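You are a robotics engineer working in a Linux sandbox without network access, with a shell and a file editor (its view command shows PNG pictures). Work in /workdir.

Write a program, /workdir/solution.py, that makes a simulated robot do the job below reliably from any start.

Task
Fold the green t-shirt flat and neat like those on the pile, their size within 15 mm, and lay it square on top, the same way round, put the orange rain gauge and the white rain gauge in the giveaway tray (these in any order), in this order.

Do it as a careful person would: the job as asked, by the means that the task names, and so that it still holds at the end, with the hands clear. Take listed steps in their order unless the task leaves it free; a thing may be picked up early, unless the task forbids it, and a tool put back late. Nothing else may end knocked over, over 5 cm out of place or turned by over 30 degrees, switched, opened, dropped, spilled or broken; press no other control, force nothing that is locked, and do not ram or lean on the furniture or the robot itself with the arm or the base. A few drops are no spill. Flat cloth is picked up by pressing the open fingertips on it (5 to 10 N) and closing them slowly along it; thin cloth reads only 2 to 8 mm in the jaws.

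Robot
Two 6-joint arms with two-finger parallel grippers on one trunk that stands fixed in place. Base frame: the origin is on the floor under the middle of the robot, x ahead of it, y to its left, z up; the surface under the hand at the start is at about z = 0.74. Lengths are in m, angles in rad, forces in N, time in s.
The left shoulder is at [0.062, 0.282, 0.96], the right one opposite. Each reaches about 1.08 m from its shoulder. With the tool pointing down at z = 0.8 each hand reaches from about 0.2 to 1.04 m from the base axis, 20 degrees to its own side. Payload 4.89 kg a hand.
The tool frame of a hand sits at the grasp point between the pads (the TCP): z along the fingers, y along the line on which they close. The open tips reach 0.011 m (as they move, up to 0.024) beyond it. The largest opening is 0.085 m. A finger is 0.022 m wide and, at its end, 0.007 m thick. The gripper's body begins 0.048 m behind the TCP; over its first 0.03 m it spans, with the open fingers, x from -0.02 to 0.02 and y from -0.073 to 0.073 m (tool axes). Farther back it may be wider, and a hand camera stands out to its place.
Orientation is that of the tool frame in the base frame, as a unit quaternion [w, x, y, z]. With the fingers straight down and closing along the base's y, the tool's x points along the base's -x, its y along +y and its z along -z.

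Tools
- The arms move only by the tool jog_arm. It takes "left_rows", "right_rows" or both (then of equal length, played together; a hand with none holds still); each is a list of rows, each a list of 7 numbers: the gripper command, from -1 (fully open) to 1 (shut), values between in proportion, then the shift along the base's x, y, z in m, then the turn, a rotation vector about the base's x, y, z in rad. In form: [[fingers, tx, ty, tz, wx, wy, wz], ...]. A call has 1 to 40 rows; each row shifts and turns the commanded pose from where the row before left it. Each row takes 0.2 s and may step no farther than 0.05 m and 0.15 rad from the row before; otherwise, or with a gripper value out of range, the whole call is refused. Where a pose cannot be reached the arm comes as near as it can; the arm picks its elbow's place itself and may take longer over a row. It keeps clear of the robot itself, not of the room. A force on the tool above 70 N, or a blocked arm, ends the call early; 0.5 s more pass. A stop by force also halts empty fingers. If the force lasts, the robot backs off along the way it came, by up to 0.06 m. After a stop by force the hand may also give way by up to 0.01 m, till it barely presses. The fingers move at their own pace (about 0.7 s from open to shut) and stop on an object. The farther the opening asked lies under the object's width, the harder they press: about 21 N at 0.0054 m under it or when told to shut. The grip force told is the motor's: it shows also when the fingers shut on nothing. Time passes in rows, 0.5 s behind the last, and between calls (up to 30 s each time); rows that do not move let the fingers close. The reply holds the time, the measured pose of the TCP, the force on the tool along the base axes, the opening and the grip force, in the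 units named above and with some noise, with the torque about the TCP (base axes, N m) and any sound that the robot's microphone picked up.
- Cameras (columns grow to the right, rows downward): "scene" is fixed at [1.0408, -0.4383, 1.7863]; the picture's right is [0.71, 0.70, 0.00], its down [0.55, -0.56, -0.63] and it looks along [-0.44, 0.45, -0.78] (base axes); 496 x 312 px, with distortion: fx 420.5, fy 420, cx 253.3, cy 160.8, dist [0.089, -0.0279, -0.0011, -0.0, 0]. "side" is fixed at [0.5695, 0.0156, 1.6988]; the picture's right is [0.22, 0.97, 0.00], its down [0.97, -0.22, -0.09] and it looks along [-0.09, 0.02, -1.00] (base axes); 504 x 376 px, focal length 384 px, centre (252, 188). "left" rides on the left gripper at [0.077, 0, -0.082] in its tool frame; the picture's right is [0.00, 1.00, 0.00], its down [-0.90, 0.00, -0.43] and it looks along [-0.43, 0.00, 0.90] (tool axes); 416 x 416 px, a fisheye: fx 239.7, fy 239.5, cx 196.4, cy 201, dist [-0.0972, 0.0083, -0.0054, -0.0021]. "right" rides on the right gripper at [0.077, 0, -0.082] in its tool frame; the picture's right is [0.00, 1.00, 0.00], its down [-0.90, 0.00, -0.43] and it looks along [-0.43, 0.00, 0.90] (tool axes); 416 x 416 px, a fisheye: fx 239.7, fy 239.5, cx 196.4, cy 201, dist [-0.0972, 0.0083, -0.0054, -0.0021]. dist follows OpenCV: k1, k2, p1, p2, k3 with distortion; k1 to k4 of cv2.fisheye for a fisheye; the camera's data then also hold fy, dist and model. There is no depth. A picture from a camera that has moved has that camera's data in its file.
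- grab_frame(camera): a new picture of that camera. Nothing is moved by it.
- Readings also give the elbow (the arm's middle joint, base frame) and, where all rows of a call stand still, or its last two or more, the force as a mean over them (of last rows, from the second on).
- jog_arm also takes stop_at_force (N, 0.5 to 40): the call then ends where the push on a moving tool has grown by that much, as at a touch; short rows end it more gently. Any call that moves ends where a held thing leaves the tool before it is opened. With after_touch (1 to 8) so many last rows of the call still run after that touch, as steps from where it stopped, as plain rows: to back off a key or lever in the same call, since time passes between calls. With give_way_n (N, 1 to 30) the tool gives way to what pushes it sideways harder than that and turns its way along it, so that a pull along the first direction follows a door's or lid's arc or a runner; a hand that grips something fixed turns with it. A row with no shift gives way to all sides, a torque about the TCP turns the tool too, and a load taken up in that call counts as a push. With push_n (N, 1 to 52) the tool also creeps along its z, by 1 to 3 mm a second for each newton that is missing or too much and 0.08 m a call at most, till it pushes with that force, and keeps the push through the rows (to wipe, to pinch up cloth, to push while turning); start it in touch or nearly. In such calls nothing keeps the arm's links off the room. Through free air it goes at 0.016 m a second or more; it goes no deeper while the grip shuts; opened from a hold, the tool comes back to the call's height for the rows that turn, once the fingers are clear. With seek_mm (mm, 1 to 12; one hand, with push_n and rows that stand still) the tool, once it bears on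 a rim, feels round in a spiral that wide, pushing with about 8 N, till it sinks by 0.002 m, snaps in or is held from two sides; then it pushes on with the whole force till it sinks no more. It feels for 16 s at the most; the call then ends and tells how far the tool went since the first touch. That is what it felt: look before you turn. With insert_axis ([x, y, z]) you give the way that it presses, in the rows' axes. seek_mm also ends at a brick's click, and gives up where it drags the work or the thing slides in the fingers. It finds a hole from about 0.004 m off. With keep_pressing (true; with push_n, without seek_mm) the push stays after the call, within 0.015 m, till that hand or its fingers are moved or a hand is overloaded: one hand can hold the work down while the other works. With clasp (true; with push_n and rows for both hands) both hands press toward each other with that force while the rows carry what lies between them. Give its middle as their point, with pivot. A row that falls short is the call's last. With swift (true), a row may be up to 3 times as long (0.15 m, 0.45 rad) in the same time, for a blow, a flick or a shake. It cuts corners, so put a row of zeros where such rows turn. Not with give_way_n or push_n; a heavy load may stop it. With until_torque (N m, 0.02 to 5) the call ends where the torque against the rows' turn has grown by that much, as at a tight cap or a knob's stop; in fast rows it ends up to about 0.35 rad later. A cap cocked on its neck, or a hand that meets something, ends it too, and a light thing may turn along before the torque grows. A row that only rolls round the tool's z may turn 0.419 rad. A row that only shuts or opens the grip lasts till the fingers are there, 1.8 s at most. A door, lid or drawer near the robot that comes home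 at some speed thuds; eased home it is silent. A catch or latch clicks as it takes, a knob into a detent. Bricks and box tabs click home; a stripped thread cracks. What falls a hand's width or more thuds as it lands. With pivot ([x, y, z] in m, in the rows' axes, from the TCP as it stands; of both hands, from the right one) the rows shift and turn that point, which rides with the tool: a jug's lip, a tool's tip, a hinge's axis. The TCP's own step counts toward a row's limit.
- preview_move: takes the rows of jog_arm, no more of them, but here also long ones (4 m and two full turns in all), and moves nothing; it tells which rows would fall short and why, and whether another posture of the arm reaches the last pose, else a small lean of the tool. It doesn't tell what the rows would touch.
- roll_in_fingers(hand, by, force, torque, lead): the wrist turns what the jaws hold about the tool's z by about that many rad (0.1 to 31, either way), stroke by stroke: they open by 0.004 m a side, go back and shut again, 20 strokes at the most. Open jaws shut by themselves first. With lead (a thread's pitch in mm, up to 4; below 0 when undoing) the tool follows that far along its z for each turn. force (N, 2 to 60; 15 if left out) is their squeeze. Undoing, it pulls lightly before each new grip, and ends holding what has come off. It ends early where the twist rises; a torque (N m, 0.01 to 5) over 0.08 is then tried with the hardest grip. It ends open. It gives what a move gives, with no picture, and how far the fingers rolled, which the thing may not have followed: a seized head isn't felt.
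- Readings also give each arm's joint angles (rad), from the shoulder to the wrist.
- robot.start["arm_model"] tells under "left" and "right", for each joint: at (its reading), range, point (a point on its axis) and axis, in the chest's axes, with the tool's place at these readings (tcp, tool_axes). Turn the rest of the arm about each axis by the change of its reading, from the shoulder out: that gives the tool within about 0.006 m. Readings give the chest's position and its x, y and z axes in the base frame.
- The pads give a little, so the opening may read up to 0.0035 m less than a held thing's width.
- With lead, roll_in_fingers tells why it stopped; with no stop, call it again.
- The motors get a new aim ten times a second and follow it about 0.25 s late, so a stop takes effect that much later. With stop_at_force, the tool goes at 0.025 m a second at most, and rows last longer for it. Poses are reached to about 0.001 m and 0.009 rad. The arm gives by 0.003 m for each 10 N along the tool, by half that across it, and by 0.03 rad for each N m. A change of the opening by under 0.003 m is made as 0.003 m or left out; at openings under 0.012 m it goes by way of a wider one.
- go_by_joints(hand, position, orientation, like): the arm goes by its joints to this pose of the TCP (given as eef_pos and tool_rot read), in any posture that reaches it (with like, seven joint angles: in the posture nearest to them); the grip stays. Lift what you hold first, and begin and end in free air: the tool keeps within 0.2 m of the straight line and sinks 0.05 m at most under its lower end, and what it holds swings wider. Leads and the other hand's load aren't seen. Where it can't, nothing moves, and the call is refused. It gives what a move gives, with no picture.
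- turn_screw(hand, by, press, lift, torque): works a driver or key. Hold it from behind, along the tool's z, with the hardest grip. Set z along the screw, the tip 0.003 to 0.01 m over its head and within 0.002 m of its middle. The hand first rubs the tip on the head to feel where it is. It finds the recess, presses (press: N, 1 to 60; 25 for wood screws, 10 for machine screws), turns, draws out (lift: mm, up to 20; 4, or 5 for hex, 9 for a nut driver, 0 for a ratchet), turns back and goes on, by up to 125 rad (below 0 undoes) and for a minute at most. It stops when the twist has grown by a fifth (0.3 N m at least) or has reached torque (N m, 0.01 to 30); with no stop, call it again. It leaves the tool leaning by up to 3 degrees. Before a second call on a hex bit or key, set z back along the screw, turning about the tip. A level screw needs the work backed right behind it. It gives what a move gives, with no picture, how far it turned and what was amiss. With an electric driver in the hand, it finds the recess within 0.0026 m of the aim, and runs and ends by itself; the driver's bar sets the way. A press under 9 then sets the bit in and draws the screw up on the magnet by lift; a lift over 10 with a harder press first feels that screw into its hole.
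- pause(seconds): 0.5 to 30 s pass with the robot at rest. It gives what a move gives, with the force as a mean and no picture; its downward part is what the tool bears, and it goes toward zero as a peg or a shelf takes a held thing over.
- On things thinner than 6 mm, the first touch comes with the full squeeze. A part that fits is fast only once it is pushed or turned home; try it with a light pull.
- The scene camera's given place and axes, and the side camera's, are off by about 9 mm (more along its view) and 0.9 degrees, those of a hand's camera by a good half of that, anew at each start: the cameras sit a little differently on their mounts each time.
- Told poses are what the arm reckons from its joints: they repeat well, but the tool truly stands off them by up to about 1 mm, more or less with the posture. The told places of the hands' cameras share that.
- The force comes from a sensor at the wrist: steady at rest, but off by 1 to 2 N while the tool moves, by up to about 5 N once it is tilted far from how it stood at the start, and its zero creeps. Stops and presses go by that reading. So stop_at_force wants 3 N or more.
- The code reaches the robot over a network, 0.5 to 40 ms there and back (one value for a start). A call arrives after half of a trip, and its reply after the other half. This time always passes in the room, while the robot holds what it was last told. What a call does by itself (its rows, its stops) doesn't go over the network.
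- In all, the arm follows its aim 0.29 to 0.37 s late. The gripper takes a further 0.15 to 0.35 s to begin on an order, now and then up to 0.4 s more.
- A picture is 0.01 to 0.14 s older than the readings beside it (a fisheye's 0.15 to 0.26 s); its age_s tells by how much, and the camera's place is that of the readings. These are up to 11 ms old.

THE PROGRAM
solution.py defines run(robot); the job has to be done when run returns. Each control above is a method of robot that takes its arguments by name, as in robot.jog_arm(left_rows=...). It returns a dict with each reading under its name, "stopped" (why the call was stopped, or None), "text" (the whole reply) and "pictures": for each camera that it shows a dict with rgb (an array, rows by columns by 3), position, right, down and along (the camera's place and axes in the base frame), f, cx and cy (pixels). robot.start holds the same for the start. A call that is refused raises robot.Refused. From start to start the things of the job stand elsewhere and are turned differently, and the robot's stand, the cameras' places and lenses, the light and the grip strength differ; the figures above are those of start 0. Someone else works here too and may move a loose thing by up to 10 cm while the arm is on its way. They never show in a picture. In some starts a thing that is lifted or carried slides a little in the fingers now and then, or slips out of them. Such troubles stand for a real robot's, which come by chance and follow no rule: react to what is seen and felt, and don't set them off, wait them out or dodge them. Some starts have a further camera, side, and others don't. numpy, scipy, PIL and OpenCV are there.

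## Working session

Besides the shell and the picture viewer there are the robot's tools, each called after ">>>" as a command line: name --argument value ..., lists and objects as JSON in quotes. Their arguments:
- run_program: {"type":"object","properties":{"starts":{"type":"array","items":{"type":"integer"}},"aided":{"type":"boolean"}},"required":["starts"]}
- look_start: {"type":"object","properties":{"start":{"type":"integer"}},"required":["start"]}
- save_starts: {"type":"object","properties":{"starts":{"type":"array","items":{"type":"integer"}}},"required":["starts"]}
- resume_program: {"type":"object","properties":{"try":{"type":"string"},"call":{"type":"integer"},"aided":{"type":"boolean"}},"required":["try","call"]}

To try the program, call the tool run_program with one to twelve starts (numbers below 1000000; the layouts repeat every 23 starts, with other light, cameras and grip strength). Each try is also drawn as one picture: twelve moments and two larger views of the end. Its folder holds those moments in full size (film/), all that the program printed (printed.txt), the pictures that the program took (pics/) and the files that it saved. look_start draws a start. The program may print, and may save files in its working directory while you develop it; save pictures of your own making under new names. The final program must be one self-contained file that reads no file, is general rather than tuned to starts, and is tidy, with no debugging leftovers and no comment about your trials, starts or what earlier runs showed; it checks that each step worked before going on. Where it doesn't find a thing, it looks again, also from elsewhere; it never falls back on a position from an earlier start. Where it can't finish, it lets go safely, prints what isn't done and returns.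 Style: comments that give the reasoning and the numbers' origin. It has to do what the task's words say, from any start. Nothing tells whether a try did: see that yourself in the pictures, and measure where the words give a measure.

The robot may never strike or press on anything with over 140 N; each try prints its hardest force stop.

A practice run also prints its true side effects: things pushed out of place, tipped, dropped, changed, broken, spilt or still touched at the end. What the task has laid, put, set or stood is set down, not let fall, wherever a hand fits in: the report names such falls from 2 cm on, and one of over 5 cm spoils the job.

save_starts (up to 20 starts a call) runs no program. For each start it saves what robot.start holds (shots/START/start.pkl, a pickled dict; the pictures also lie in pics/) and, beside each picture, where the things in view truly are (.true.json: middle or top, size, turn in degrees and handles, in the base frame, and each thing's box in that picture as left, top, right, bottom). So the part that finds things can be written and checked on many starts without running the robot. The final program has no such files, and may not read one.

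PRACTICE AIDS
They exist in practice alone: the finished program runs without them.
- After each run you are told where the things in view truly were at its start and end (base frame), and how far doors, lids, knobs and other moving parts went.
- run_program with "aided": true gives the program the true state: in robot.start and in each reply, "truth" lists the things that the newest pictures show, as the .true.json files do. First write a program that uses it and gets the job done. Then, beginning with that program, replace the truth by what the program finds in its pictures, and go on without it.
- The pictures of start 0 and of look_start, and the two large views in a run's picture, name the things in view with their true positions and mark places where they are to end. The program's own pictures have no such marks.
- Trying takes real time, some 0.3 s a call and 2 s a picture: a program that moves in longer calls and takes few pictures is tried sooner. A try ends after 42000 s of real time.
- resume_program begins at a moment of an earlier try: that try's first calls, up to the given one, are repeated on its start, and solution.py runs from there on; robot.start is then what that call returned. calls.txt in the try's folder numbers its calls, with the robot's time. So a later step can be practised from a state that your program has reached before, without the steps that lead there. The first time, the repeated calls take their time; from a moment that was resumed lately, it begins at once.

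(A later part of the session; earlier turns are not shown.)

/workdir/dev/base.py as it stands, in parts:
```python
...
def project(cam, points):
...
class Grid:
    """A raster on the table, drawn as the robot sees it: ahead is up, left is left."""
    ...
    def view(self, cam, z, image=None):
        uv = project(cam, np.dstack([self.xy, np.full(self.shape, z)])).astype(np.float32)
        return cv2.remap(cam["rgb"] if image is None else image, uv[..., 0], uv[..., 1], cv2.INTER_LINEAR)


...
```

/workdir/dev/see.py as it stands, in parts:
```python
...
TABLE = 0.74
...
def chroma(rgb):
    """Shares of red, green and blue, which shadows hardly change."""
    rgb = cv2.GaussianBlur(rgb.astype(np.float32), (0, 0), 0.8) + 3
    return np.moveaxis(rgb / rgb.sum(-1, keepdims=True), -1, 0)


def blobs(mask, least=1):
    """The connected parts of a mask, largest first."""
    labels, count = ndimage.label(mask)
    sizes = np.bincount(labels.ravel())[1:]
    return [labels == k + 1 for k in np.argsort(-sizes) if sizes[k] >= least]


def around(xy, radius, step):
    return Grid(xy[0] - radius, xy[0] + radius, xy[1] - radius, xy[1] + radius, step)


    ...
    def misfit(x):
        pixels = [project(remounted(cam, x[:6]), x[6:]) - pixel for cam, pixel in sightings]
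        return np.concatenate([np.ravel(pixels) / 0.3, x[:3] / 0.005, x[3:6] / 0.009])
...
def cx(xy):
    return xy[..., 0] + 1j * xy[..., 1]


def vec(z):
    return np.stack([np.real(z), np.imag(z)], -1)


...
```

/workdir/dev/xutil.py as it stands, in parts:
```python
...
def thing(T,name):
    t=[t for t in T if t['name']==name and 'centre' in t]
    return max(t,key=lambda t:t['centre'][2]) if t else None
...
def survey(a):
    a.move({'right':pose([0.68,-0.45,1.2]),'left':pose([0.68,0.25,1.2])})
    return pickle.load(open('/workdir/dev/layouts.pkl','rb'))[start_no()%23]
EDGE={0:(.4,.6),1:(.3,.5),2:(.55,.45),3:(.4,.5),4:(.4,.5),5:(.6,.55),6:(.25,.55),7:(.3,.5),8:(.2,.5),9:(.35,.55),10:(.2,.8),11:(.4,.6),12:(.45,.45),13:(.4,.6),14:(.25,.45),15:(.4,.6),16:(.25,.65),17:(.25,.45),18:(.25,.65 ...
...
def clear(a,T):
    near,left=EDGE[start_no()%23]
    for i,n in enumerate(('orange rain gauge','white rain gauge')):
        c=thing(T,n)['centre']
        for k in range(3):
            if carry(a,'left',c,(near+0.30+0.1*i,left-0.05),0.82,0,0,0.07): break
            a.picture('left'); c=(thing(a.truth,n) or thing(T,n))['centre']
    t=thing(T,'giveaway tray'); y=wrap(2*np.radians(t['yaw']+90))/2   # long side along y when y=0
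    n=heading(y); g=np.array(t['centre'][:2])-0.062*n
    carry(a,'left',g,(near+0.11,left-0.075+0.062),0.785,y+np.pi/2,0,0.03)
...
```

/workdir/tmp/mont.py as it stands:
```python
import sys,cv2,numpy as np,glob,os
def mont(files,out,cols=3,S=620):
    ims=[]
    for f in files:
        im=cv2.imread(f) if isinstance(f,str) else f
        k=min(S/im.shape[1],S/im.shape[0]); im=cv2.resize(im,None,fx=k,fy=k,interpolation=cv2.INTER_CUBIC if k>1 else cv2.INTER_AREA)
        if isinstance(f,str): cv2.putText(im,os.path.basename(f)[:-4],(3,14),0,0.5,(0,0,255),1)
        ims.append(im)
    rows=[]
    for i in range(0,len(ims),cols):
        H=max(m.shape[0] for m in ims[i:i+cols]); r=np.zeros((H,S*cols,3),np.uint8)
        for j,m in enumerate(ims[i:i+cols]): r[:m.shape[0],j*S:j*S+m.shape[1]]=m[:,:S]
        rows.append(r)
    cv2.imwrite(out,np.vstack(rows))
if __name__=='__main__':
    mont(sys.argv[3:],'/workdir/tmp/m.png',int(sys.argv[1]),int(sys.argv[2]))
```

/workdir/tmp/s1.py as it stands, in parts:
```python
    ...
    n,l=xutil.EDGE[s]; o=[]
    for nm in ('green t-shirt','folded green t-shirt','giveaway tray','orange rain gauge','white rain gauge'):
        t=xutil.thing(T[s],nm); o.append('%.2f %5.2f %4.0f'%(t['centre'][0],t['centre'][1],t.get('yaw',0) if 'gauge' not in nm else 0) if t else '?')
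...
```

View /workdir/tmp/m.png

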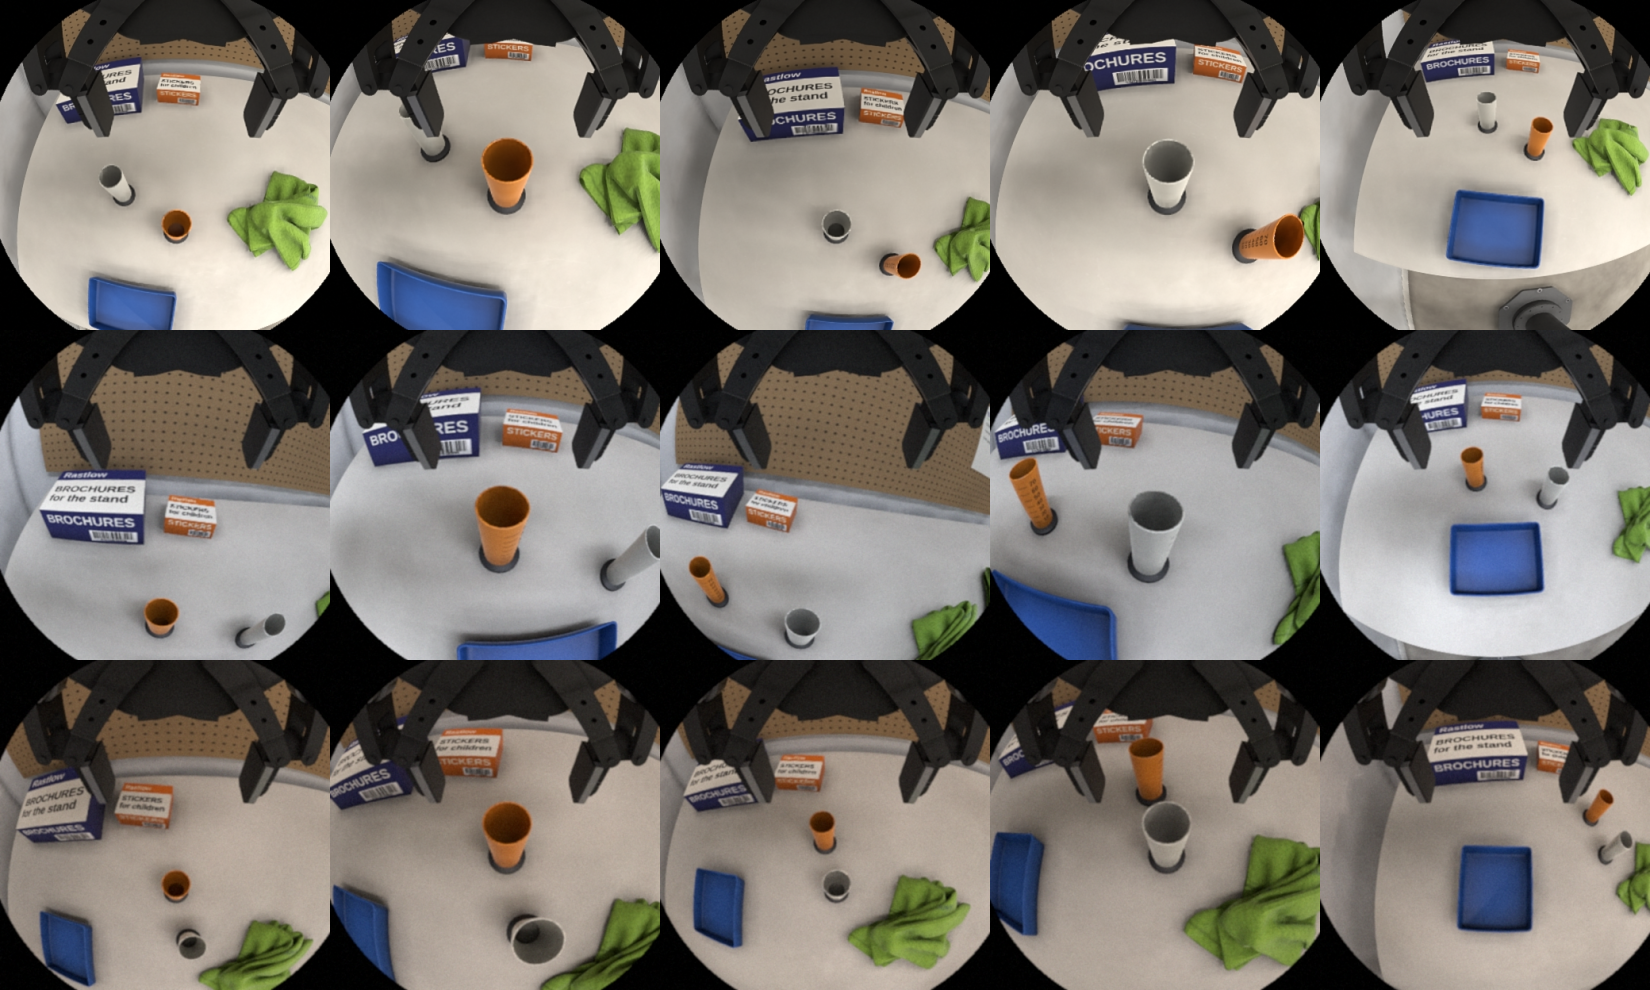

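```bash
cd /workdir
cat > dev/spot.py <<'E'
from see import *
GAUGE_HEIGHT, FOOT, MOUTH = 0.095, 0.024, 0.02
TRAY_SIZE, TRAY_RIM = 0.16 + 0.13j, TABLE + 0.04


def xyz(point, z):
    return np.stack(np.broadcast_arrays(np.real(point), np.imag(point), z), -1)


def direction(z):
    return z / (abs(z) + 1e-12)


def colours(cam, points, z):
    """The picture's colours at points of the room; black where they are out of view."""
    uv = project(cam, xyz(points, z)).astype(np.float32)
    return cv2.remap(cam["rgb"], uv[..., 0], uv[..., 1], cv2.INTER_LINEAR).astype(np.float32)


def table_edge(cams, along, way, steps, sign=0):
    """The step (of those in steps, along way) at which the brightness jumps all along a line on the table's plane."""
    jumps = 0
    for cam in cams:
        light = np.log(colours(cam, along + way * steps[:, None], TABLE).mean(-1) + 20)
        jump = np.median(ndimage.gaussian_filter1d(light, 1.5, axis=0, order=1), axis=1)
        jumps = jumps + (sign * jump if sign else np.abs(jump))
    return jumps


def gauge_scores(cam, places, floor=TABLE):
    """How much like an upright gauge each place looks, and how orange its tube is."""
    places = places[:, None]
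    front = direction(cx(cam["position"]) - places)
    arc = front * np.exp(1j * np.linspace(-1.3, 1.3, 9))
    foot = colours(cam, places + 0.0205 * arc, floor + 0.004).max(-1) + 10
    table = colours(cam, places + 0.03 * arc, floor).max(-1) + 10
    wall = colours(cam, places + 0.018 * arc[:, 3:6], floor + 0.06) + 10
    mouth = colours(cam, places + 0.011 * np.exp(1j * np.arange(6) * np.pi / 3), floor + GAUGE_HEIGHT) + 10
    ring = np.sort(np.log(table / foot), 1)[:, :6].mean(1)
    tube = np.log(wall.max(-1).mean(1) / foot.mean(1))
    hollow = np.log(table.mean(1) / np.sort(mouth.min(-1), 1)[:, 1:].mean(1))
    orange = np.log(wall[..., 0].mean(1) / wall[..., 2].mean(1))
    return ring, tube, hollow, orange, np.log(table.mean(1) / mouth.max(-1).min(1))
E
cat > tmp/g1.py <<'E'
import sys,pickle,glob; sys.path[:0]=['/workdir/dev','/workdir/tmp']
from spot import *
import xutil
for f in sorted(glob.glob('runs/013_start*/out.pkl')):
    s=int(f.split('start')[1].split('/')[0]); D=pickle.load(open(f,'rb')); near,left=xutil.EDGE[s]
    a=np.arange(0.14,0.8,0.003); j=table_edge([D[k][0] for k in('l0','r0')],1j*np.linspace(-0.5,0.3,81),1,a,1); k=np.argmax(j); j2=j.copy(); j2[max(k-10,0):k+10]=0
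    b=np.arange(0.3,1.0,0.003); i=table_edge([D[k][0] for k in('l0','l1')],np.linspace(near+0.03,near+0.5,48),1j,b); m=np.argmax(i); i2=i.copy(); i2[max(m-10,0):m+10]=0
    print(s,near,'%.3f %.3f/%.3f'%(a[k],j[k],j2.max()),left,'%.3f %.3f/%.3f @%.2f'%(b[m],i[m],i2.max(),b[i2.argmax()]))
    for n in('orange','white'):
        o=[]
        for k in('l0','l1',n+'hi',n+'lo'):
            cam,T,_=D[k]; t=xutil.thing(T,n+' rain gauge')
            if not t: o.append('-'); continue
            P=(complex(*t['centre'][:2])+np.add.outer(np.arange(-15,16),1j*np.arange(-15,16))*1e-3).ravel(); S=np.array(gauge_scores(cam,P)); q=S[0].argmax()
            o.append('%s %s'%((vec(P[q]-P.mean())*1e3).round(),S[:,q].round(2)))
        print('   ',n[0],' | '.join(o))
E
python tmp/g1.py
```

```text
0 0.4 0.155 0.118/0.095 0.6 0.597 0.133/0.020 @0.73
    o [-8. -5.] [0.8  0.86 2.52 1.07 0.95] | [-7. -4.] [1.11 1.13 2.45 0.69 1.34] | [-8. -3.] [0.8  0.87 2.41 0.54 1.32] | [-7. -4.] [0.89 1.04 2.56 0.92 1.04]
    w [-8. -5.] [0.87 0.93 0.84 0.1  0.93] | [4. 2.] [ 0.76 -0.31  0.48  0.13  1.18] | [11. -6.] [ 0.83 -0.31  0.34  0.12  0.78] | [-8. -4.] [0.88 1.02 0.93 0.1  1.16]
10 0.2 0.215 0.169/0.142 0.8 0.801 0.074/0.006 @0.92
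    o [ 1. -2.] [0.7  0.76 2.38 0.77 0.94] | [-0. -2.] [1.07 1.14 2.5  0.99 0.81] | [-2. -0.] [0.82 0.86 2.41 0.53 1.39] | [-1. -0.] [0.87 0.99 2.51 0.96 0.97]
    w [ 2. -0.] [0.9  1.   0.86 0.15 0.84] | [-0. -0.] [0.94 1.08 0.98 0.17 1.63] | [-1. -0.] [0.77 0.97 1.06 0.13 1.51] | [-1. -0.] [0.86 1.03 0.97 0.15 1.12]
12 0.45 0.452 0.190/0.151 0.45 0.444 0.261/0.020 @0.50
    o [-9. -3.] [0.77 0.79 2.4  1.21 0.88] | [-6. -3.] [0.7  0.77 2.43 0.65 1.3 ] | [-5. -2.] [0.79 0.92 2.53 0.68 1.42] | [-6. -1.] [0.89 1.05 2.47 0.9  1.08]
    w [-7. -2.] [0.77 0.74 0.76 0.11 1.42] | [-5. -3.] [0.88 0.85 0.87 0.12 0.92] | [15. -2.] [0.84 0.06 0.3  0.11 0.68] | [-6. -1.] [0.92 1.03 0.91 0.11 1.05]
14 0.25 0.257 0.328/0.149 0.45 0.450 0.234/0.019 @0.51
    o [ 1. -0.] [0.77 0.75 2.38 1.05 0.92] | [ 1. -1.] [0.89 0.84 2.56 0.84 0.87] | [-1. -1.] [0.77 0.92 2.42 0.6  1.44] | [-2. -0.] [0.82 0.93 2.39 0.83 1.1 ]
    w [-0.  1.] [0.79 0.92 0.77 0.02 0.94] | [-1.  0.] [1.   0.91 2.64 0.08 2.64] | [-1.  0.] [0.85 0.97 0.89 0.02 1.18] | [-1.  0.] [0.93 0.98 0.96 0.04 1.12]
17 0.25 0.251 0.274/0.185 0.45 0.453 0.233/0.019 @0.59
    o [-5.  5.] [0.83 0.85 2.53 1.07 0.86] | [-3.  3.] [1.05 1.05 2.47 0.74 0.85] | [15.  4.] [ 0.79 -0.23  0.55  1.35  0.66] | [-4.  3.] [0.85 1.02 2.39 0.87 1.  ]
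    w [-4.  4.] [0.87 0.92 0.78 0.04 0.97] | [-2.  3.] [1.23 1.27 0.71 0.07 1.42] | [-3.  3.] [0.78 0.99 0.96 0.02 1.49] | [-4.  3.] [0.83 1.   0.81 0.05 1.02]
19 0.65 0.644 0.151/0.120 0.45 0.447 0.213/0.020 @0.60
    o [-11.  -4.] [0.89 0.77 2.54 1.04 1.04] | [-13.   0.] [1.03 1.02 2.14 0.6  0.76] | [-14.   0.] [0.7  0.71 2.08 0.44 1.16] | [-1.  9.] [1.01 1.16 1.67 0.52 0.68]
    w [-6. -6.] [0.2  0.59 0.49 0.08 0.6 ] | [-12.  -1.] [0.94 0.9  0.79 0.07 0.89] | [12. -2.] [0.87 0.   0.1  0.05 0.63] | [-15.  -1.] [0.92 1.01 0.93 0.03 1.12]
2 0.55 0.548 0.281/0.106 0.45 0.444 0.214/0.021 @0.59
    o [-6. -6.] [0.71 0.72 1.72 1.14 0.6 ] | [-7. -7.] [0.74 0.78 2.44 0.98 0.91] | [-9. -3.] [0.76 0.96 2.22 0.67 1.17] | [-10.  -3.] [0.81 0.95 2.35 0.94 0.93]
    w [-15.   9.] [ 0.22  0.    0.57 -0.05  0.56] | [ -6. -10.] [ 0.75  0.69  0.75 -0.01  0.9 ] | [-10.  -3.] [ 0.78  0.89  0.71 -0.01  1.17] | [-11.  -2.] [ 0.86  0.93  1.01 -0.01  1.21]
20 0.6 0.599 0.172/0.162 0.8 0.795 0.147/0.012 @0.90
    o [-9.  5.] [0.87 0.89 2.38 1.13 0.9 ] | [-5.  6.] [0.9  1.02 1.88 0.53 0.93] | [-3.  7.] [0.91 0.97 2.34 0.61 1.2 ] | [-4.  7.] [0.95 1.06 2.58 0.89 1.13]
    w [-12.   1.] [1.08 1.14 0.65 0.04 0.71] | [-4.  6.] [1.08 1.15 0.89 0.07 0.9 ] | [-3.  7.] [0.87 0.96 0.91 0.04 1.41] | [-4.  7.] [0.9  1.03 0.89 0.05 1.03]
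22 0.55 0.554 0.265/0.179 0.45 0.450 0.229/0.019 @0.60
    o [ 1. -1.] [0.81 0.45 1.17 0.81 1.19] | [-1.  0.] [0.85 0.79 2.54 0.98 0.89] | [-4.  2.] [0.87 0.94 2.32 0.73 1.12] | [-4.  1.] [0.93 1.02 2.45 0.98 0.97]
    w [-0. -0.] [0.93 0.87 0.86 0.06 1.04] | [-1.  1.] [1.06 1.05 0.81 0.06 1.11] | [-4.  1.] [0.82 0.88 0.97 0.04 1.35] | [-4.  1.] [0.91 1.03 0.99 0.06 1.14]
5 0.6 0.599 0.278/0.129 0.55 0.540 0.165/0.012 @0.68
    o [-6. -4.] [0.7  0.71 2.46 1.21 0.92] | [-0. -5.] [0.68 0.77 2.32 0.84 1.05] | [-0. -1.] [0.78 0.9  2.2  0.65 1.09] | [-2.  0.] [0.91 0.95 2.69 0.9  1.17]
    w [-8. -2.] [0.74 0.76 0.67 0.14 0.7 ] | [-2. -4.] [0.81 0.87 0.92 0.15 1.03] | [ 1. -2.] [0.83 0.97 0.85 0.14 1.3 ] | [-2. -0.] [0.85 0.95 0.92 0.14 1.02]
7 0.3 0.308 0.255/0.193 0.5 0.504 0.227/0.021 @0.65
    o [0. 3.] [0.82 0.84 2.43 1.02 0.88] | [0. 5.] [1.16 1.24 2.57 0.81 0.96] | [-1.  5.] [0.85 0.94 2.49 0.49 1.4 ] | [-1.  4.] [0.96 1.02 2.38 0.89 1.01]
    w [3. 2.] [0.96 1.06 0.68 0.05 0.82] | [1. 4.] [0.96 1.06 0.78 0.04 1.53] | [-0.  5.] [0.79 1.04 0.96 0.04 1.69] | [-1.  5.] [0.83 1.02 0.85 0.06 1.05]
8 0.2 0.203 0.188/0.159 0.5 0.489 0.152/0.012 @0.63
    o [-7. -7.] [0.61 0.63 2.18 1.2  0.84] | [-6. -6.] [0.76 0.71 2.38 1.06 0.88] | [14. -5.] [ 0.81 -0.31  0.53  1.39  0.54] | [-7. -3.] [0.83 0.99 2.43 0.98 1.  ]
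    w [-6. -6.] [0.68 0.58 0.9  0.14 0.98] | [-5. -6.] [0.79 0.67 0.85 0.21 0.82] | [14. -6.] [ 0.78 -0.07  0.23  0.14  0.64] | [-7. -3.] [0.91 1.05 0.91 0.14 1.07]
```

```bash
cd /workdir && cat > dev/spot.py <<'E'
from see import *
GAUGE_HEIGHT = 0.095
TRAY_SIZE, TRAY_RIM = 0.16 + 0.13j, TABLE + 0.04


def xyz(point, z):
    return np.stack(np.broadcast_arrays(np.real(point), np.imag(point), z), -1)


def direction(z):
    return z / (abs(z) + 1e-12)


def colours(cam, points, z):
    """The picture's colours at points of the room; black where they are out of view."""
    uv = project(cam, xyz(points, z)).astype(np.float32)
    return cv2.remap(cam["rgb"], uv[..., 0], uv[..., 1], cv2.INTER_LINEAR).astype(np.float32)


def brightness_steps(cam, line, way, distances):
    """How the brightness jumps across a line in the table's plane that is shifted that way by each distance."""
    light = np.log(colours(cam, line + way * distances[:, None], TABLE).mean(-1) + 20)
    return np.median(ndimage.gaussian_filter1d(light, 1.5, axis=0, order=1), axis=1)


def gauge_scores(cam, places, floor):
    """How much each place looks like an upright gauge, and whether its tube is orange. The white tube has the
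    table's colour, but both gauges show the front of a dark foot under the tube and a dark mouth on top."""
    places = places[:, None]
    arc = direction(cx(cam["position"]) - places) * np.exp(1j * np.linspace(-1.3, 1.3, 9))
    foot = colours(cam, places + 0.0205 * arc, floor + 0.004).max(-1) + 10
    ground = colours(cam, places + 0.03 * arc, floor).max(-1) + 10
    wall = colours(cam, places + 0.018 * arc[:, 3:6], floor + 0.06) + 10
    mouth = colours(cam, places + 0.011 * np.exp(1j * np.arange(6) * np.pi / 3), floor + GAUGE_HEIGHT) + 10
    ring = np.sort(np.log(ground / foot), 1)[:, :6].mean(1)
    tube = np.log(wall.max(-1).min(1) / foot.mean(1))
    hollow = np.log(ground.mean(1) / mouth.min(-1).mean(1))
    warmth = np.log(wall[..., 0].mean(1) / wall[..., 2].mean(1))
    plain = np.abs(np.log(wall[..., 0].mean(1) / wall[..., 1].mean(1))) < 0.2
    return np.min([ring, tube + 0.1, hollow + 0.2], 0) * ((warmth > 0.35) | plain), warmth > 0.35


def find_gauge(cam, colour, grid, floor=TABLE):
    """The place and score of that gauge within a coarse grid, refined to a millimetre."""
    places = cx(grid.xy).ravel()
    for _ in range(2):
        scores, orange = gauge_scores(cam, places, floor)
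        scores[orange != (colour == "orange")] = 0
        best = scores >= scores.max() - 0.1
        place = places[best & (np.abs(places - places[np.argmax(scores)]) < 0.008)].mean()
        places = cx(around(vec(place), 0.008, 0.001).xy).ravel()
    return place, scores.max()


def blue(rgb):
    r, g, b = chroma(rgb)
    return (b > 0.45) & (g > r + 0.04)


def find_tray(cam, grid):
    """Middle and long direction of the blue rectangle that comes nearest to the tray's rim, and its misfit."""
    found = []
    for mask in blobs(blue(grid.view(cam, TRAY_RIM)), 0.008 / grid.step ** 2):
        middle, size, angle = cv2.minAreaRect((grid.xy[mask] * 1e3).astype(np.float32))
        way = np.exp(1j * np.radians(angle)) * (1j if size[1] > size[0] else 1)
        found.append((complex(*middle) / 1e3, way, abs(complex(max(size), min(size)) / 1e3 - TRAY_SIZE)))
    return min(found, key=lambda tray: tray[2], default=(None, None, 1))
E
cat > tmp/g1.py <<'E'
import sys,pickle,glob; sys.path[:0]=['/workdir/dev','/workdir/tmp']
from spot import *
import xutil
for f in sorted(glob.glob('runs/013_start*/out.pkl')):
    s=int(f.split('start')[1].split('/')[0]); D=pickle.load(open(f,'rb')); near,left=xutil.EDGE[s]
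    G=Grid(near,near+0.56,left-0.75,left,0.004); print(s,near)
    for n in('orange','white'):
        o=[]
        for k in('l0','l1','orangehi','orangelo','whitehi','whitelo','giveawayhi'):
            cam,T,_=D[k]; t=xutil.thing(T,n+' rain gauge')
            p,sc=find_gauge(cam,n,G)
            o.append('%-11s %.2f'%((vec(p-complex(*t['centre'][:2]))*1e3).round().astype(int) if t else '-',sc))
        print('   ',n[0],' | '.join(o))
    o=[]
    for k in('l0','l1','giveawayhi','giveawaylo'):
        cam,T,_=D[k]; t=xutil.thing(T,'giveaway tray'); p,w,m=find_tray(cam,Grid(near-0.05,near+0.56,left-0.75,left,0.002))
        o.append('%-11s %4.0f %.3f'%((vec(p-complex(*t['centre'][:2]))*1e3).round().astype(int),np.degrees(np.angle(w**2/np.exp(2j*np.radians(t['yaw'])))/2),m) if t and p else '-')
    print('    t',' | '.join(o))
E
time python tmp/g1.py
```

```text
0 0.4
    o [-7 -5]     0.80 | [-7 -4]     1.11 | [-8 -3]     0.79 | [-6 -3]     0.89 | [-7 -3]     1.17 | [-6 -2]     1.10 | [-8 -3]     1.01
    w [-8 -5]     0.87 | [-7 -7]     0.31 | [-7 -3]     0.94 | [-6 -1]     0.87 | [-8 -3]     0.79 | [-6 -3]     0.88 | [-6 -4]     1.01
    t - | - | [-7 -4]       -1 0.003 | [-6 -3]       -0 0.001
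10 0.2
    o [ 1 -3]     0.70 | [-1 -2]     1.07 | [-1  0]     0.82 | [0 0]       0.87 | [ 0 -1]     1.12 | [-1  0]     1.12 | [ 2 -1]     0.92
    w [2 0]       0.90 | [0 0]       0.94 | [1 2]       0.99 | [1 3]       0.33 | [-1  0]     0.77 | [0 1]       0.86 | [4 2]       0.98
    t - | - | [1 1]         -0 0.003 | [2 1]         -0 0.001
12 0.45
    o [-9 -3]     0.77 | [-6 -3]     0.70 | [-5 -2]     0.79 | [-5 -1]     0.89 | [-7 -5]     1.07 | [-8 -8]     1.19 | [-8 -3]     1.06
    w [-7 -2]     0.77 | [-5 -3]     0.88 | [-4  0]     0.97 | [241 311]   0.47 | [-6 -1]     0.78 | [-4 -1]     0.92 | [-6  0]     0.93
    t - | - | [-5 -1]        0 0.009 | [-6  0]        1 0.008
14 0.25
    o [ 1 -1]     0.77 | [ 1 -1]     0.89 | [-1 -1]     0.77 | [0 0]       0.82 | [ -87 -254] 0.07 | [114 436]   0.00 | [2 1]       1.01
    w [0 1]       0.79 | [-1  0]     0.92 | [110 255]   0.10 | [291 256]   0.10 | [-1  0]     0.85 | [0 0]       0.93 | [0 3]       0.92
    t - | - | [2 1]          1 0.003 | [2 1]          1 0.001
17 0.25
    o [-5  5]     0.83 | [-3  3]     1.05 | [-4  3]     0.78 | [-2  4]     0.85 | [-3  5]     0.95 | [-4  6]     0.98 | [-6  4]     1.13
    w [-4  4]     0.87 | [-2  3]     1.04 | [-2  3]     0.81 | [-3  1]     0.95 | [-3  3]     0.78 | [-1  4]     0.83 | [-5  3]     0.79
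    t - | - | [-2  4]        0 0.005 | [-1  5]        0 0.005
19 0.65
    o [-10  -4]   0.79 | [-13   0]   1.03 | [-13   0]   0.69 | [-1  9]     1.01 | [ 152 -361] 0.33 | [-12   0]   1.15 | [-12  -2]   0.99
    w [-42   5]   0.47 | [-12  -1]   0.94 | [-11  -1]   0.88 | [-14  -1]   1.03 | [-13   1]   0.86 | [-13  -1]   0.92 | [-13  -1]   0.93
    t - | - | [-13   0]     -0 0.005 | [-12  -1]     -0 0.001
2 0.55
    o [-6 -7]     0.71 | [-7 -8]     0.75 | [-9 -3]     0.76 | [-8 -3]     0.81 | [-10  -5]   0.90 | [-11  -4]   1.09 | [-7 -4]     0.86
    w [144 107]   0.37 | [ -6 -11]   0.72 | [-9 -3]     0.93 | [-9 -2]     0.98 | [-10  -3]   0.78 | [-10  -2]   0.86 | [-6 -6]     0.81
    t - | - | [-6 -4]        0 0.002 | [-6 -2]        1 0.001
20 0.6
    o [-9  5]     0.87 | [-4  7]     0.90 | [-3  8]     0.91 | [-4  8]     0.95 | [ 0 12]     1.27 | [ 2 14]     1.32 | [-6 11]     1.03
    w [-13   1]   0.88 | [-5  5]     1.08 | [-5  5]     0.95 | [113 212]   0.48 | [-2  8]     0.87 | [-3  7]     0.90 | [-7  6]     0.96
    t - | - | [-3  8]       -0 0.010 | [-3  8]       -0 0.010
22 0.55
    o [2 3]       0.34 | [-1  0]     0.86 | [-3  2]     0.87 | [-4  1]     0.93 | [-3  2]     0.94 | [-3  1]     1.25 | [0 1]       0.94
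    w [ 1 -1]     0.92 | [-1  1]     1.06 | [198 280]   0.10 | [239 280]   0.10 | [-3  2]     0.82 | [-3  1]     0.91 | [-1  3]     1.07
    t - | - | [-1  2]        0 0.003 | [0 2]         -0 0.000
5 0.6
    o [-5 -4]     0.70 | [ 0 -5]     0.68 | [ 0 -1]     0.78 | [0 0]       0.91 | [ 4 -3]     0.93 | [ 5 -2]     0.96 | [-1 -8]     0.98
    w [-7 -3]     0.74 | [-2 -4]     0.81 | [-2  0]     0.88 | [-7  2]     1.06 | [ 1 -2]     0.83 | [0 0]       0.85 | [-5 -7]     0.87
    t - | - | [ 1 -2]        0 0.012 | [-1  0]        0 0.012
7 0.3
    o [1 2]       0.82 | [0 4]       1.16 | [-1  4]     0.85 | [-1  5]     0.96 | [1 6]       1.27 | [2 7]       1.24 | [1 4]       1.00
    w [2 2]       0.94 | [1 4]       0.96 | [1 3]       0.87 | [3 5]       0.79 | [0 6]       0.79 | [1 6]       0.83 | [2 4]       0.88
    t - | - | [1 6]         -0 0.003 | [1 6]         -0 0.001
8 0.2
    o [-7 -7]     0.62 | [-6 -6]     0.75 | [-6 -4]     0.55 | [-6 -3]     0.83 | [-6 -5]     0.79 | [-6 -3]     0.94 | [-8 -2]     0.84
    w [-7 -8]     0.62 | [-5 -6]     0.76 | [-4 -4]     1.03 | [-3 -2]     0.94 | [-6 -5]     0.66 | [-5 -3]     0.91 | [-7 -3]     0.80
    t - | - | [-5 -3]       -1 0.010 | [-6 -3]       -0 0.011
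real	0m15.563s
user	0m12.345s
sys	0m3.802s
```

```bash
cd /workdir && cat > tmp/g2.py <<'E'
import sys,pickle,glob; sys.path[:0]=['/workdir/dev','/workdir/tmp']
from spot import *
import xutil
T=pickle.load(open('dev/layouts.pkl','rb'))
for s in range(23):
    print(s,[xutil.thing(T[s],n)['size'] for n in('giveaway tray','orange rain gauge','white rain gauge','folded green t-shirt')],xutil.EDGE[s],[np.round(np.subtract(t['centre'][:2],xutil.EDGE[s]),2).tolist() for t in T[s] if 'box' in t['name'] and 'centre' in t][:2])
print(set(t['name'] for s in range(23) for t in T[s]))
print([t for t in T[0] if 'goal' in t['name'] or 'tray' in t['name']])
E
python tmp/g2.py; cat runs/016_start*/log.txt | grep -n -i "left the tool" | head
```

```text
0 [[0.16, 0.13, 0.04], [0.048, 0.048, 0.095], [0.048, 0.048, 0.095], [0.215, 0.244, 0.021]] (0.4, 0.6) []
1 [[0.16, 0.13, 0.04], [0.048, 0.048, 0.095], [0.048, 0.048, 0.095], [0.215, 0.244, 0.021]] (0.3, 0.5) []
2 [[0.16, 0.13, 0.04], [0.048, 0.048, 0.095], [0.048, 0.048, 0.095], [0.215, 0.244, 0.021]] (0.55, 0.45) []
3 [[0.16, 0.13, 0.04], [0.048, 0.048, 0.095], [0.048, 0.048, 0.095], [0.215, 0.244, 0.021]] (0.4, 0.5) []
4 [[0.16, 0.13, 0.04], [0.048, 0.048, 0.095], [0.048, 0.048, 0.095], [0.215, 0.244, 0.021]] (0.4, 0.5) []
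23:  jog t=42.4 (2.4, real 3) l [ 0.715  0.489  0.95   0.    -0.002  0.004] F[ 0.  -0.5 -0.1] w0.0000 stopped in row 9 (left hand): the held thing left the tool; the commanded pose is now the 
147:  jog t=65.7 (3.4, real 38) r [ 0.621 -0.136  0.767  1.649 -0.002  0.004] F[ 0.  -0.6  1.1] w0.0032 stopped in row 9 (right hand): the held thing left the tool; the commanded pose is now the
165:cloth.Setback: stopped in row 9 (right hand): the held thing left the tool; the commanded pose is now the measured one
358:  jog t=167.9 (1.0, real 3) r [ 0.49  -0.471  0.868  0.012 -0.004 -0.006] F[-0.2  0.6 -0.4] w0.0852 stopped in row 3 (right hand): the held thing left the tool; the commanded pose is now theTraceback (most recent call last):
  File "/workdir/tmp/g2.py", line 6, in <module>
    print(s,[xutil.thing(T[s],n)['size'] for n in('giveaway tray','orange rain gauge','white rain gauge','folded green t-shirt')],xutil.EDGE[s],[np.round(np.subtract(t['centre'][:2],xutil.EDGE[s]),2).tolist() for t in T[s] if 'box' in t['name'] and 'centre' in t][:2])
             ~~~~~~~~~~~~~~~~~~~^^^^^^^^
KeyError: 'size'
```

```bash
cd /workdir && cat > tmp/g2.py <<'E'
import sys,pickle,glob; sys.path[:0]=['/workdir/dev','/workdir/tmp']
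from spot import *
import xutil
T=pickle.load(open('dev/layouts.pkl','rb'))
print([set(str(xutil.thing(T[s],n).get('size')) for s in range(23)) for n in('giveaway tray','orange rain gauge','white rain gauge','folded green t-shirt')])
print(set(t['name'] for s in range(23) for t in T[s]))
print([t for t in T[0] if 'goal' in t['name'] or 'tray' in t['name']])
from mont import mont
V=[]
for s in (0,5,8,20):
    D=pickle.load(open(f'runs/013_start{s}/out.pkl','rb')); cam,T,_=D['giveawayhi']; t=xutil.thing(T,'giveaway tray'); G=around(t['centre'],0.13,0.001); v=G.view(cam,TRAY_RIM); m=blue(v)
    v[m^ndimage.binary_erosion(m)]=(255,0,0); V.append(np.ascontiguousarray(v[...,::-1])); print(t, find_tray(cam,G))
mont(V,'tmp/m.png',4,300)
E
python tmp/g2.py; f=$(grep -l "w0.0000 stopped in row 9" runs/016_start*/log.txt); sed -n 15,32p $f | cut -c1-170
```

```text
[{'None', '[0.16, 0.13, 0.04]'}, {'[0.048, 0.048, 0.095]'}, {'[0.048, 0.048, 0.095]'}, {'None', '[0.215, 0.244, 0.021]'}]
{'folded green t-shirt', 'sticker box', 'orange rain gauge', 'giveaway tray', 'white rain gauge', 'green t-shirt', 'brochure box'}
[{'name': 'giveaway tray', 'top': [0.5, 0.247, 0.744], 'size': [0.148, 0.118], 'yaw': -96.0}, {'name': 'giveaway tray', 'centre': [0.5, 0.247, 0.76], 'size': [0.16, 0.13, 0.04], 'yaw': -96.0, 'tilt': 0, 'foot_top_z': [0.74, 0.78]}, {'name': 'giveaway tray', 'top': [0.5, 0.247, 0.744], 'size': [0.148, 0.118], 'yaw': -96.0}, {'name': 'giveaway tray', 'centre': [0.5, 0.247, 0.76], 'size': [0.16, 0.13, 0.04], 'yaw': -96.0, 'tilt': 0, 'foot_top_z': [0.74, 0.78]}, {'name': 'giveaway tray', 'top': [0.5, 0.247, 0.744], 'size': [0.148, 0.118], 'yaw': -96.0}, {'name': 'giveaway tray', 'centre': [0.5, 0.247, 0.76], 'size': [0.16, 0.13, 0.04], 'yaw': -96.0, 'tilt': 0, 'foot_top_z': [0.74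, 0.78]}, {'name': 'giveaway tray', 'top': [0.5, 0.247, 0.744], 'size': [0.148, 0.118], 'yaw': -96.0}, {'name': 'giveaway tray', 'top': [0.5, 0.247, 0.744], 'size': [0.148, 0.118], 'yaw': -96.0}, {'name': 'giveaway tray', 'centre': [0.5, 0.247, 0.76], 'size': [0.16, 0.13, 0.04], 'yaw': -96.0, 'tilt': 0, 'foot_top_z': [0.74, 0.78], 'box': [300, 146, 374, 207]}, {'name': 'giveaway tray', 'top': [0.5, 0.247, 0.744], 'size': [0.148, 0.118], 'yaw': -96.0}, {'name': 'giveaway tray', 'centre': [0.5, 0.247, 0.76], 'size': [0.16, 0.13, 0.04], 'yaw': -96.0, 'tilt': 0, 'foot_top_z': [0.74, 0.78], 'box': [248, 127, 310, 181]}, {'name': 'giveaway tray', 'top': [0.5, 0.247, 0.744], 'size': [0.148, 0.118], 'yaw': -96.0}, {'name': 'giveaway tray', 'centre': [0.5, 0.247, 0.76], 'size': [0.16, 0.13, 0.04], 'yaw': -96.0, 'tilt': 0, 'foot_top_z': [0.74, 0.78], 'box': [356, 81, 428, 178]}, {'name': 'giveaway tray', 'top': [0.5, 0.247, 0.744], 'size': [0.148, 0.118], 'yaw': -96.0}, {'name': 'giveaway tray', 'centre': [0.5, 0.247, 0.76], 'size': [0.16, 0.13, 0.04], 'yaw': -96.0, 'tilt': 0, 'foot_top_z': [0.74, 0.78], 'box': [98, 22, 224, 112]}, {'name': 'giveaway tray', 'top': [0.5, 0.247, 0.744], 'size': [0.148, 0.118], 'yaw': -96.0}, {'name': 'giveaway tray', 'centre': [0.5, 0.247, 0.76], 'size': [0.16, 0.13, 0.04], 'yaw': -96.0, 'tilt': 0, 'foot_top_z': [0.74, 0.78], 'box': [124, 203, 205, 265]}, {'name': 'giveaway tray', 'top': [0.5, 0.247, 0.744], 'size': [0.148, 0.118], 'yaw': -96.0}, {'name': 'giveaway tray', 'centre': [0.5, 0.247, 0.76], 'size': [0.16, 0.13, 0.04], 'yaw': -96.0, 'tilt': 0, 'foot_top_z': [0.74, 0.78], 'box': [234, 127, 313, 185]}, {'name': 'giveaway tray', 'top': [0.5, 0.247, 0.744], 'size': [0.148, 0.118], 'yaw': -96.0}, {'name': 'giveaway tray', 'centre': [0.5, 0.247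, 0.76], 'size': [0.16, 0.13, 0.04], 'yaw': -96.0, 'tilt': 0, 'foot_top_z': [0.74, 0.78], 'box': [348, 98, 416, 183]}, {'name': 'giveaway tray', 'top': [0.5, 0.247, 0.744], 'size': [0.148, 0.118], 'yaw': -96.0}, {'name': 'giveaway tray', 'centre': [0.5, 0.247, 0.76], 'size': [0.16, 0.13, 0.04], 'yaw': -96.0, 'tilt': 0, 'foot_top_z': [0.74, 0.78], 'box': [70, 26, 207, 135]}]
{'name': 'giveaway tray', 'centre': [0.5, 0.247, 0.76], 'size': [0.16, 0.13, 0.04], 'yaw': -96.0, 'tilt': 0, 'foot_top_z': [0.74, 0.78]} ((0.49286618041992186+0.24340830993652343j), np.complex128(0.11165699505090304+0.9937468065137128j), 0.002148075703425988)
{'name': 'giveaway tray', 'centre': [0.766, 0.077, 0.76], 'size': [0.16, 0.13, 0.04], 'yaw': -77.0, 'tilt': 0, 'foot_top_z': [0.74, 0.78]} ((0.767121337890625+0.07523442077636719j), np.complex128(-0.22903934327538336+0.9734171660865557j), 0.010269349972529205)
{'name': 'giveaway tray', 'centre': [0.501, 0.221, 0.76], 'size': [0.16, 0.13, 0.04], 'yaw': 179.0, 'tilt': 0, 'foot_top_z': [0.74, 0.78]} ((0.4956682739257813+0.2173944549560547j), np.complex128(-0.9996796916530237+0.025308379966235264j), 0.008722088766774156)
{'name': 'giveaway tray', 'centre': [0.725, 0.464, 0.76], 'size': [0.16, 0.13, 0.04], 'yaw': -90.0, 'tilt': 0, 'foot_top_z': [0.74, 0.78]} ((0.722+0.4715j), np.complex128(6.123233995736766e-17+1j), 0.007810280934922531)
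  jog t=25.1 (2.1, real 1) l [ 0.678  0.161  0.82  -0.     0.004  0.002] F[0.  0.  0.4] w0.0752 
  jog t=26.5 (1.4, real 1) l [ 0.678  0.161  0.82  -0.     0.004  0.002] F[ 0.  -0.4  0.1] w0.0405 
  jog t=30.6 (4.1, real 5) l [ 0.63   0.56   0.821  0.    -0.004  0.   ] F[ 0.1 -0.8  0. ] w0.0405 
  jog t=33.1 (2.5, real 2) l [ 0.63   0.56   0.97  -0.     0.002  0.002] F[-0.2 -0.1 -0.8] w0.0755 
  jog t=34.7 (1.6, real 1) l [ 0.75   0.266  1.    -0.002  0.     0.006] F[ 0.1 -0.1  0.4] w0.0755 
  jog t=35.8 (1.1, real 1) l [ 0.75   0.268  0.891  0.    -0.002 -0.006] F[-0.2  0.1  0.5] w0.0755 
  jog t=37.9 (2.1, real 1) l [ 0.75   0.267  0.82  -0.     0.004 -0.002] F[-0.1  0.   0.1] w0.0755 
  jog t=40.0 (2.1, real 2) l [ 0.75   0.267  0.819 -0.     0.004 -0.002] F[-0.3  0.   0. ] w0.0413 
  jog t=42.4 (2.4, real 3) l [ 0.715  0.489  0.95   0.    -0.002  0.004] F[ 0.  -0.5 -0.1] w0.0000 stopped in row 9 (left hand): the held thing left the tool; the command
  jog t=45.6 (3.2, real 3) l [ 0.706  0.559  0.97  -0.     0.     0.002] F[ 0.  -0.1  0.1] w0.0752 
  jog t=48.2 (2.6, real 2) l [0.5   0.248 0.999 0.    0.    0.004] F[-0.1  0.2 -0.1] w0.0752 
  jog t=49.3 (1.1, real 1) l [ 0.501  0.247  0.891 -0.002 -0.    -0.004] F[ 0.  -0.1  0.8] w0.0752 
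  jog t=54.2 (4.9, real 4) l [0.438 0.254 0.777 1.468 0.001 0.001] F[ 0.2 -0.1  0.4] w0.0032 
  jog t=57.3 (3.1, real 4) l [0.489 0.592 0.779 0.002 0.002 0.004] F[ 0.2 -0.4 -0.7] w0.0027 
  jog t=59.8 (2.5, real 2) l [0.489 0.592 0.979 0.002 0.    0.   ] F[-0.6 -0.5 -0.6] w0.0348 
  jog t=61.7 (1.9, real 2) l [ 0.601  0.5    1.02   0.002 -0.002 -0.   ] F[ 0.1 -0.3 -0.2] w0.0348 r [ 0.703 -0.087  1.05   0.     0.     0.   ] F[-0.3  0.3 -0.1] w0.0853
SHIRT spread open 0.21 own [[0.625, -0.099, 0.746], [0.659, -0.058, 0.742], [0.687, -0.122, 0.741], [0.709, 0.057, 0.747]] neck [0.73, -0.057, 0.742] top 0.82 {}
  jog t=66.1 (4.4, real 70) r [0.698 0.048 0.766 1.442 0.    0.003] F[-0.8  0.4  6.3] w0.0032 
```

View /workdir/tmp/m.png

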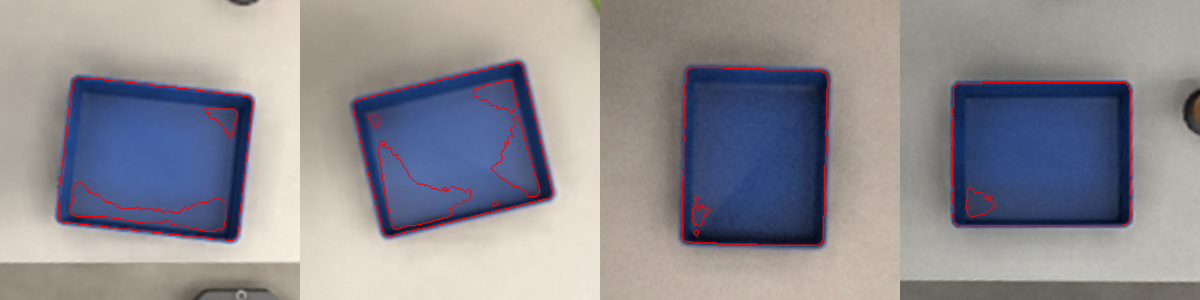

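```bash
cd /workdir && ls runs/017_start7/v* | tr '\n' ' ' && python tmp/mont.py 6 320 runs/017_start7/v*.png && grep -E "SHIRT|Start|CHECK" runs/017_start7/log.txt | cut -c1-200
```

```text
runs/017_start7/v01_fold_shirt.png runs/017_start7/v02_shake_out.png runs/017_start7/v03_shake_out.png runs/017_start7/v04_fold_shirt.png runs/017_start7/v05_shake_out.png runs/017_start7/v06_shake_out.png runs/017_start7/v07_fold_shirt.png runs/017_start7/v08_shake_out.png runs/017_start7/v09_shake_out.png runs/017_start7/v10_fold_shirt.png runs/017_start7/v11_shake_out.png runs/017_start7/v12_shake_out.png runs/017_start7/v13_fold_shirt.png runs/017_start7/v14_shake_out.png runs/017_start7/v15_fold_shirt.png SHIRT fold_shirt open 0.2 own [[0.559, -0.283, 0.746], [0.567, -0.23, 0.742], [0.623, -0.27, 0.741], [0.55, -0.106, 0.747]] neck [0.626, -0.192, 0.742] top 0.82 {}
SHIRT shake_out open 0.37 own [[0.578, -0.245, 0.75], [0.505, -0.095, 0.742], [0.599, -0.116, 0.75], [0.519, -0.449, 0.965]] neck [0.467, -0.358, 0.767] top 0.974 {}
SHIRT shake_out open 0.31 own [[0.679, 0.012, 0.747], [0.72, 0.104, 0.779], [0.594, 0.089, 0.744], [0.79, -0.309, 0.778]] neck [0.731, -0.106, 0.755] top 0.79 {}
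SHIRT fold_shirt open 0.64 own [[0.696, 0.158, 0.742], [0.379, 0.164, 0.763], [0.312, -0.116, 0.746], [0.776, -0.155, 0.747]] neck [0.532, -0.009, 0.743] top 0.771 {}
SHIRT shake_out open 0.31 own [[0.51, -0.433, 0.742], [0.539, -0.451, 0.976], [0.54, -0.361, 0.744], [0.429, -0.095, 0.741]] neck [0.544, -0.137, 0.741] top 0.98 {}
SHIRT shake_out open 0.5 own [[0.463, -0.157, 0.742], [0.747, -0.323, 0.759], [0.46, -0.109, 0.741], [0.662, 0.103, 0.762]] neck [0.621, 0.11, 0.747] top 0.793 {}
Starting over: no free sleeve shows beside the hem
SHIRT fold_shirt open 0.51 own [[0.463, -0.157, 0.742], [0.747, -0.323, 0.759], [0.46, -0.11, 0.741], [0.657, 0.103, 0.761]] neck [0.616, 0.111, 0.742] top 0.787 {}
SHIRT shake_out open 0.19 own [[0.407, -0.355, 0.742], [0.487, -0.28, 0.742], [0.522, -0.274, 0.751], [0.448, -0.437, 0.908]] neck [0.475, -0.416, 0.838] top 0.994 {}
SHIRT shake_out open 0.42 own [[0.501, -0.021, 0.745], [0.728, 0.101, 0.761], [0.721, 0.106, 0.772], [0.653, -0.256, 0.744]] neck [0.769, -0.077, 0.753] top 0.807 {}
SHIRT fold_shirt open 0.56 own [[0.3, -0.121, 0.744], [0.394, 0.148, 0.742], [0.378, 0.16, 0.753], [0.688, -0.137, 0.741]] neck [0.631, 0.11, 0.742] top 0.786 {}
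SHIRT shake_out open 0.21 own [[0.607, -0.359, 0.752], [0.517, -0.445, 0.943], [0.547, -0.452, 0.952], [0.459, -0.267, 0.741]] neck [0.566, -0.468, 0.805] top 0.985 {}
SHIRT shake_out open 0.32 own [[0.712, 0.009, 0.742], [0.781, -0.184, 0.751], [0.722, -0.291, 0.748], [0.719, 0.104, 0.77]] neck [0.667, -0.098, 0.742] top 0.796 {}
Starting over: no way to reach the cloth there
SHIRT fold_shirt open 0.33 own [[0.712, 0.009, 0.742], [0.781, -0.184, 0.751], [0.722, -0.291, 0.748], [0.747, 0.144, 0.75]] neck [0.667, -0.098, 0.742] top 0.788 {}
SHIRT shake_out open 0.12 own [[0.546, -0.424, 0.811], [0.52, -0.421, 0.741], [0.49, -0.322, 0.742], [0.536, -0.451, 0.952]] neck [0.496, -0.37, 0.773] top 0.981 {}
Starting over: stopped in row 14 (right hand): the held thing left the tool; the commanded pose is now the measured one
SHIRT fold_shirt open 0.19 own [[0.325, 0.185, 0.741], [0.503, 0.162, 0.752], [0.36, 0.102, 0.761], [0.476, 0.038, 0.741]] neck [0.433, 0.194, 0.76] top 0.833 {}
```

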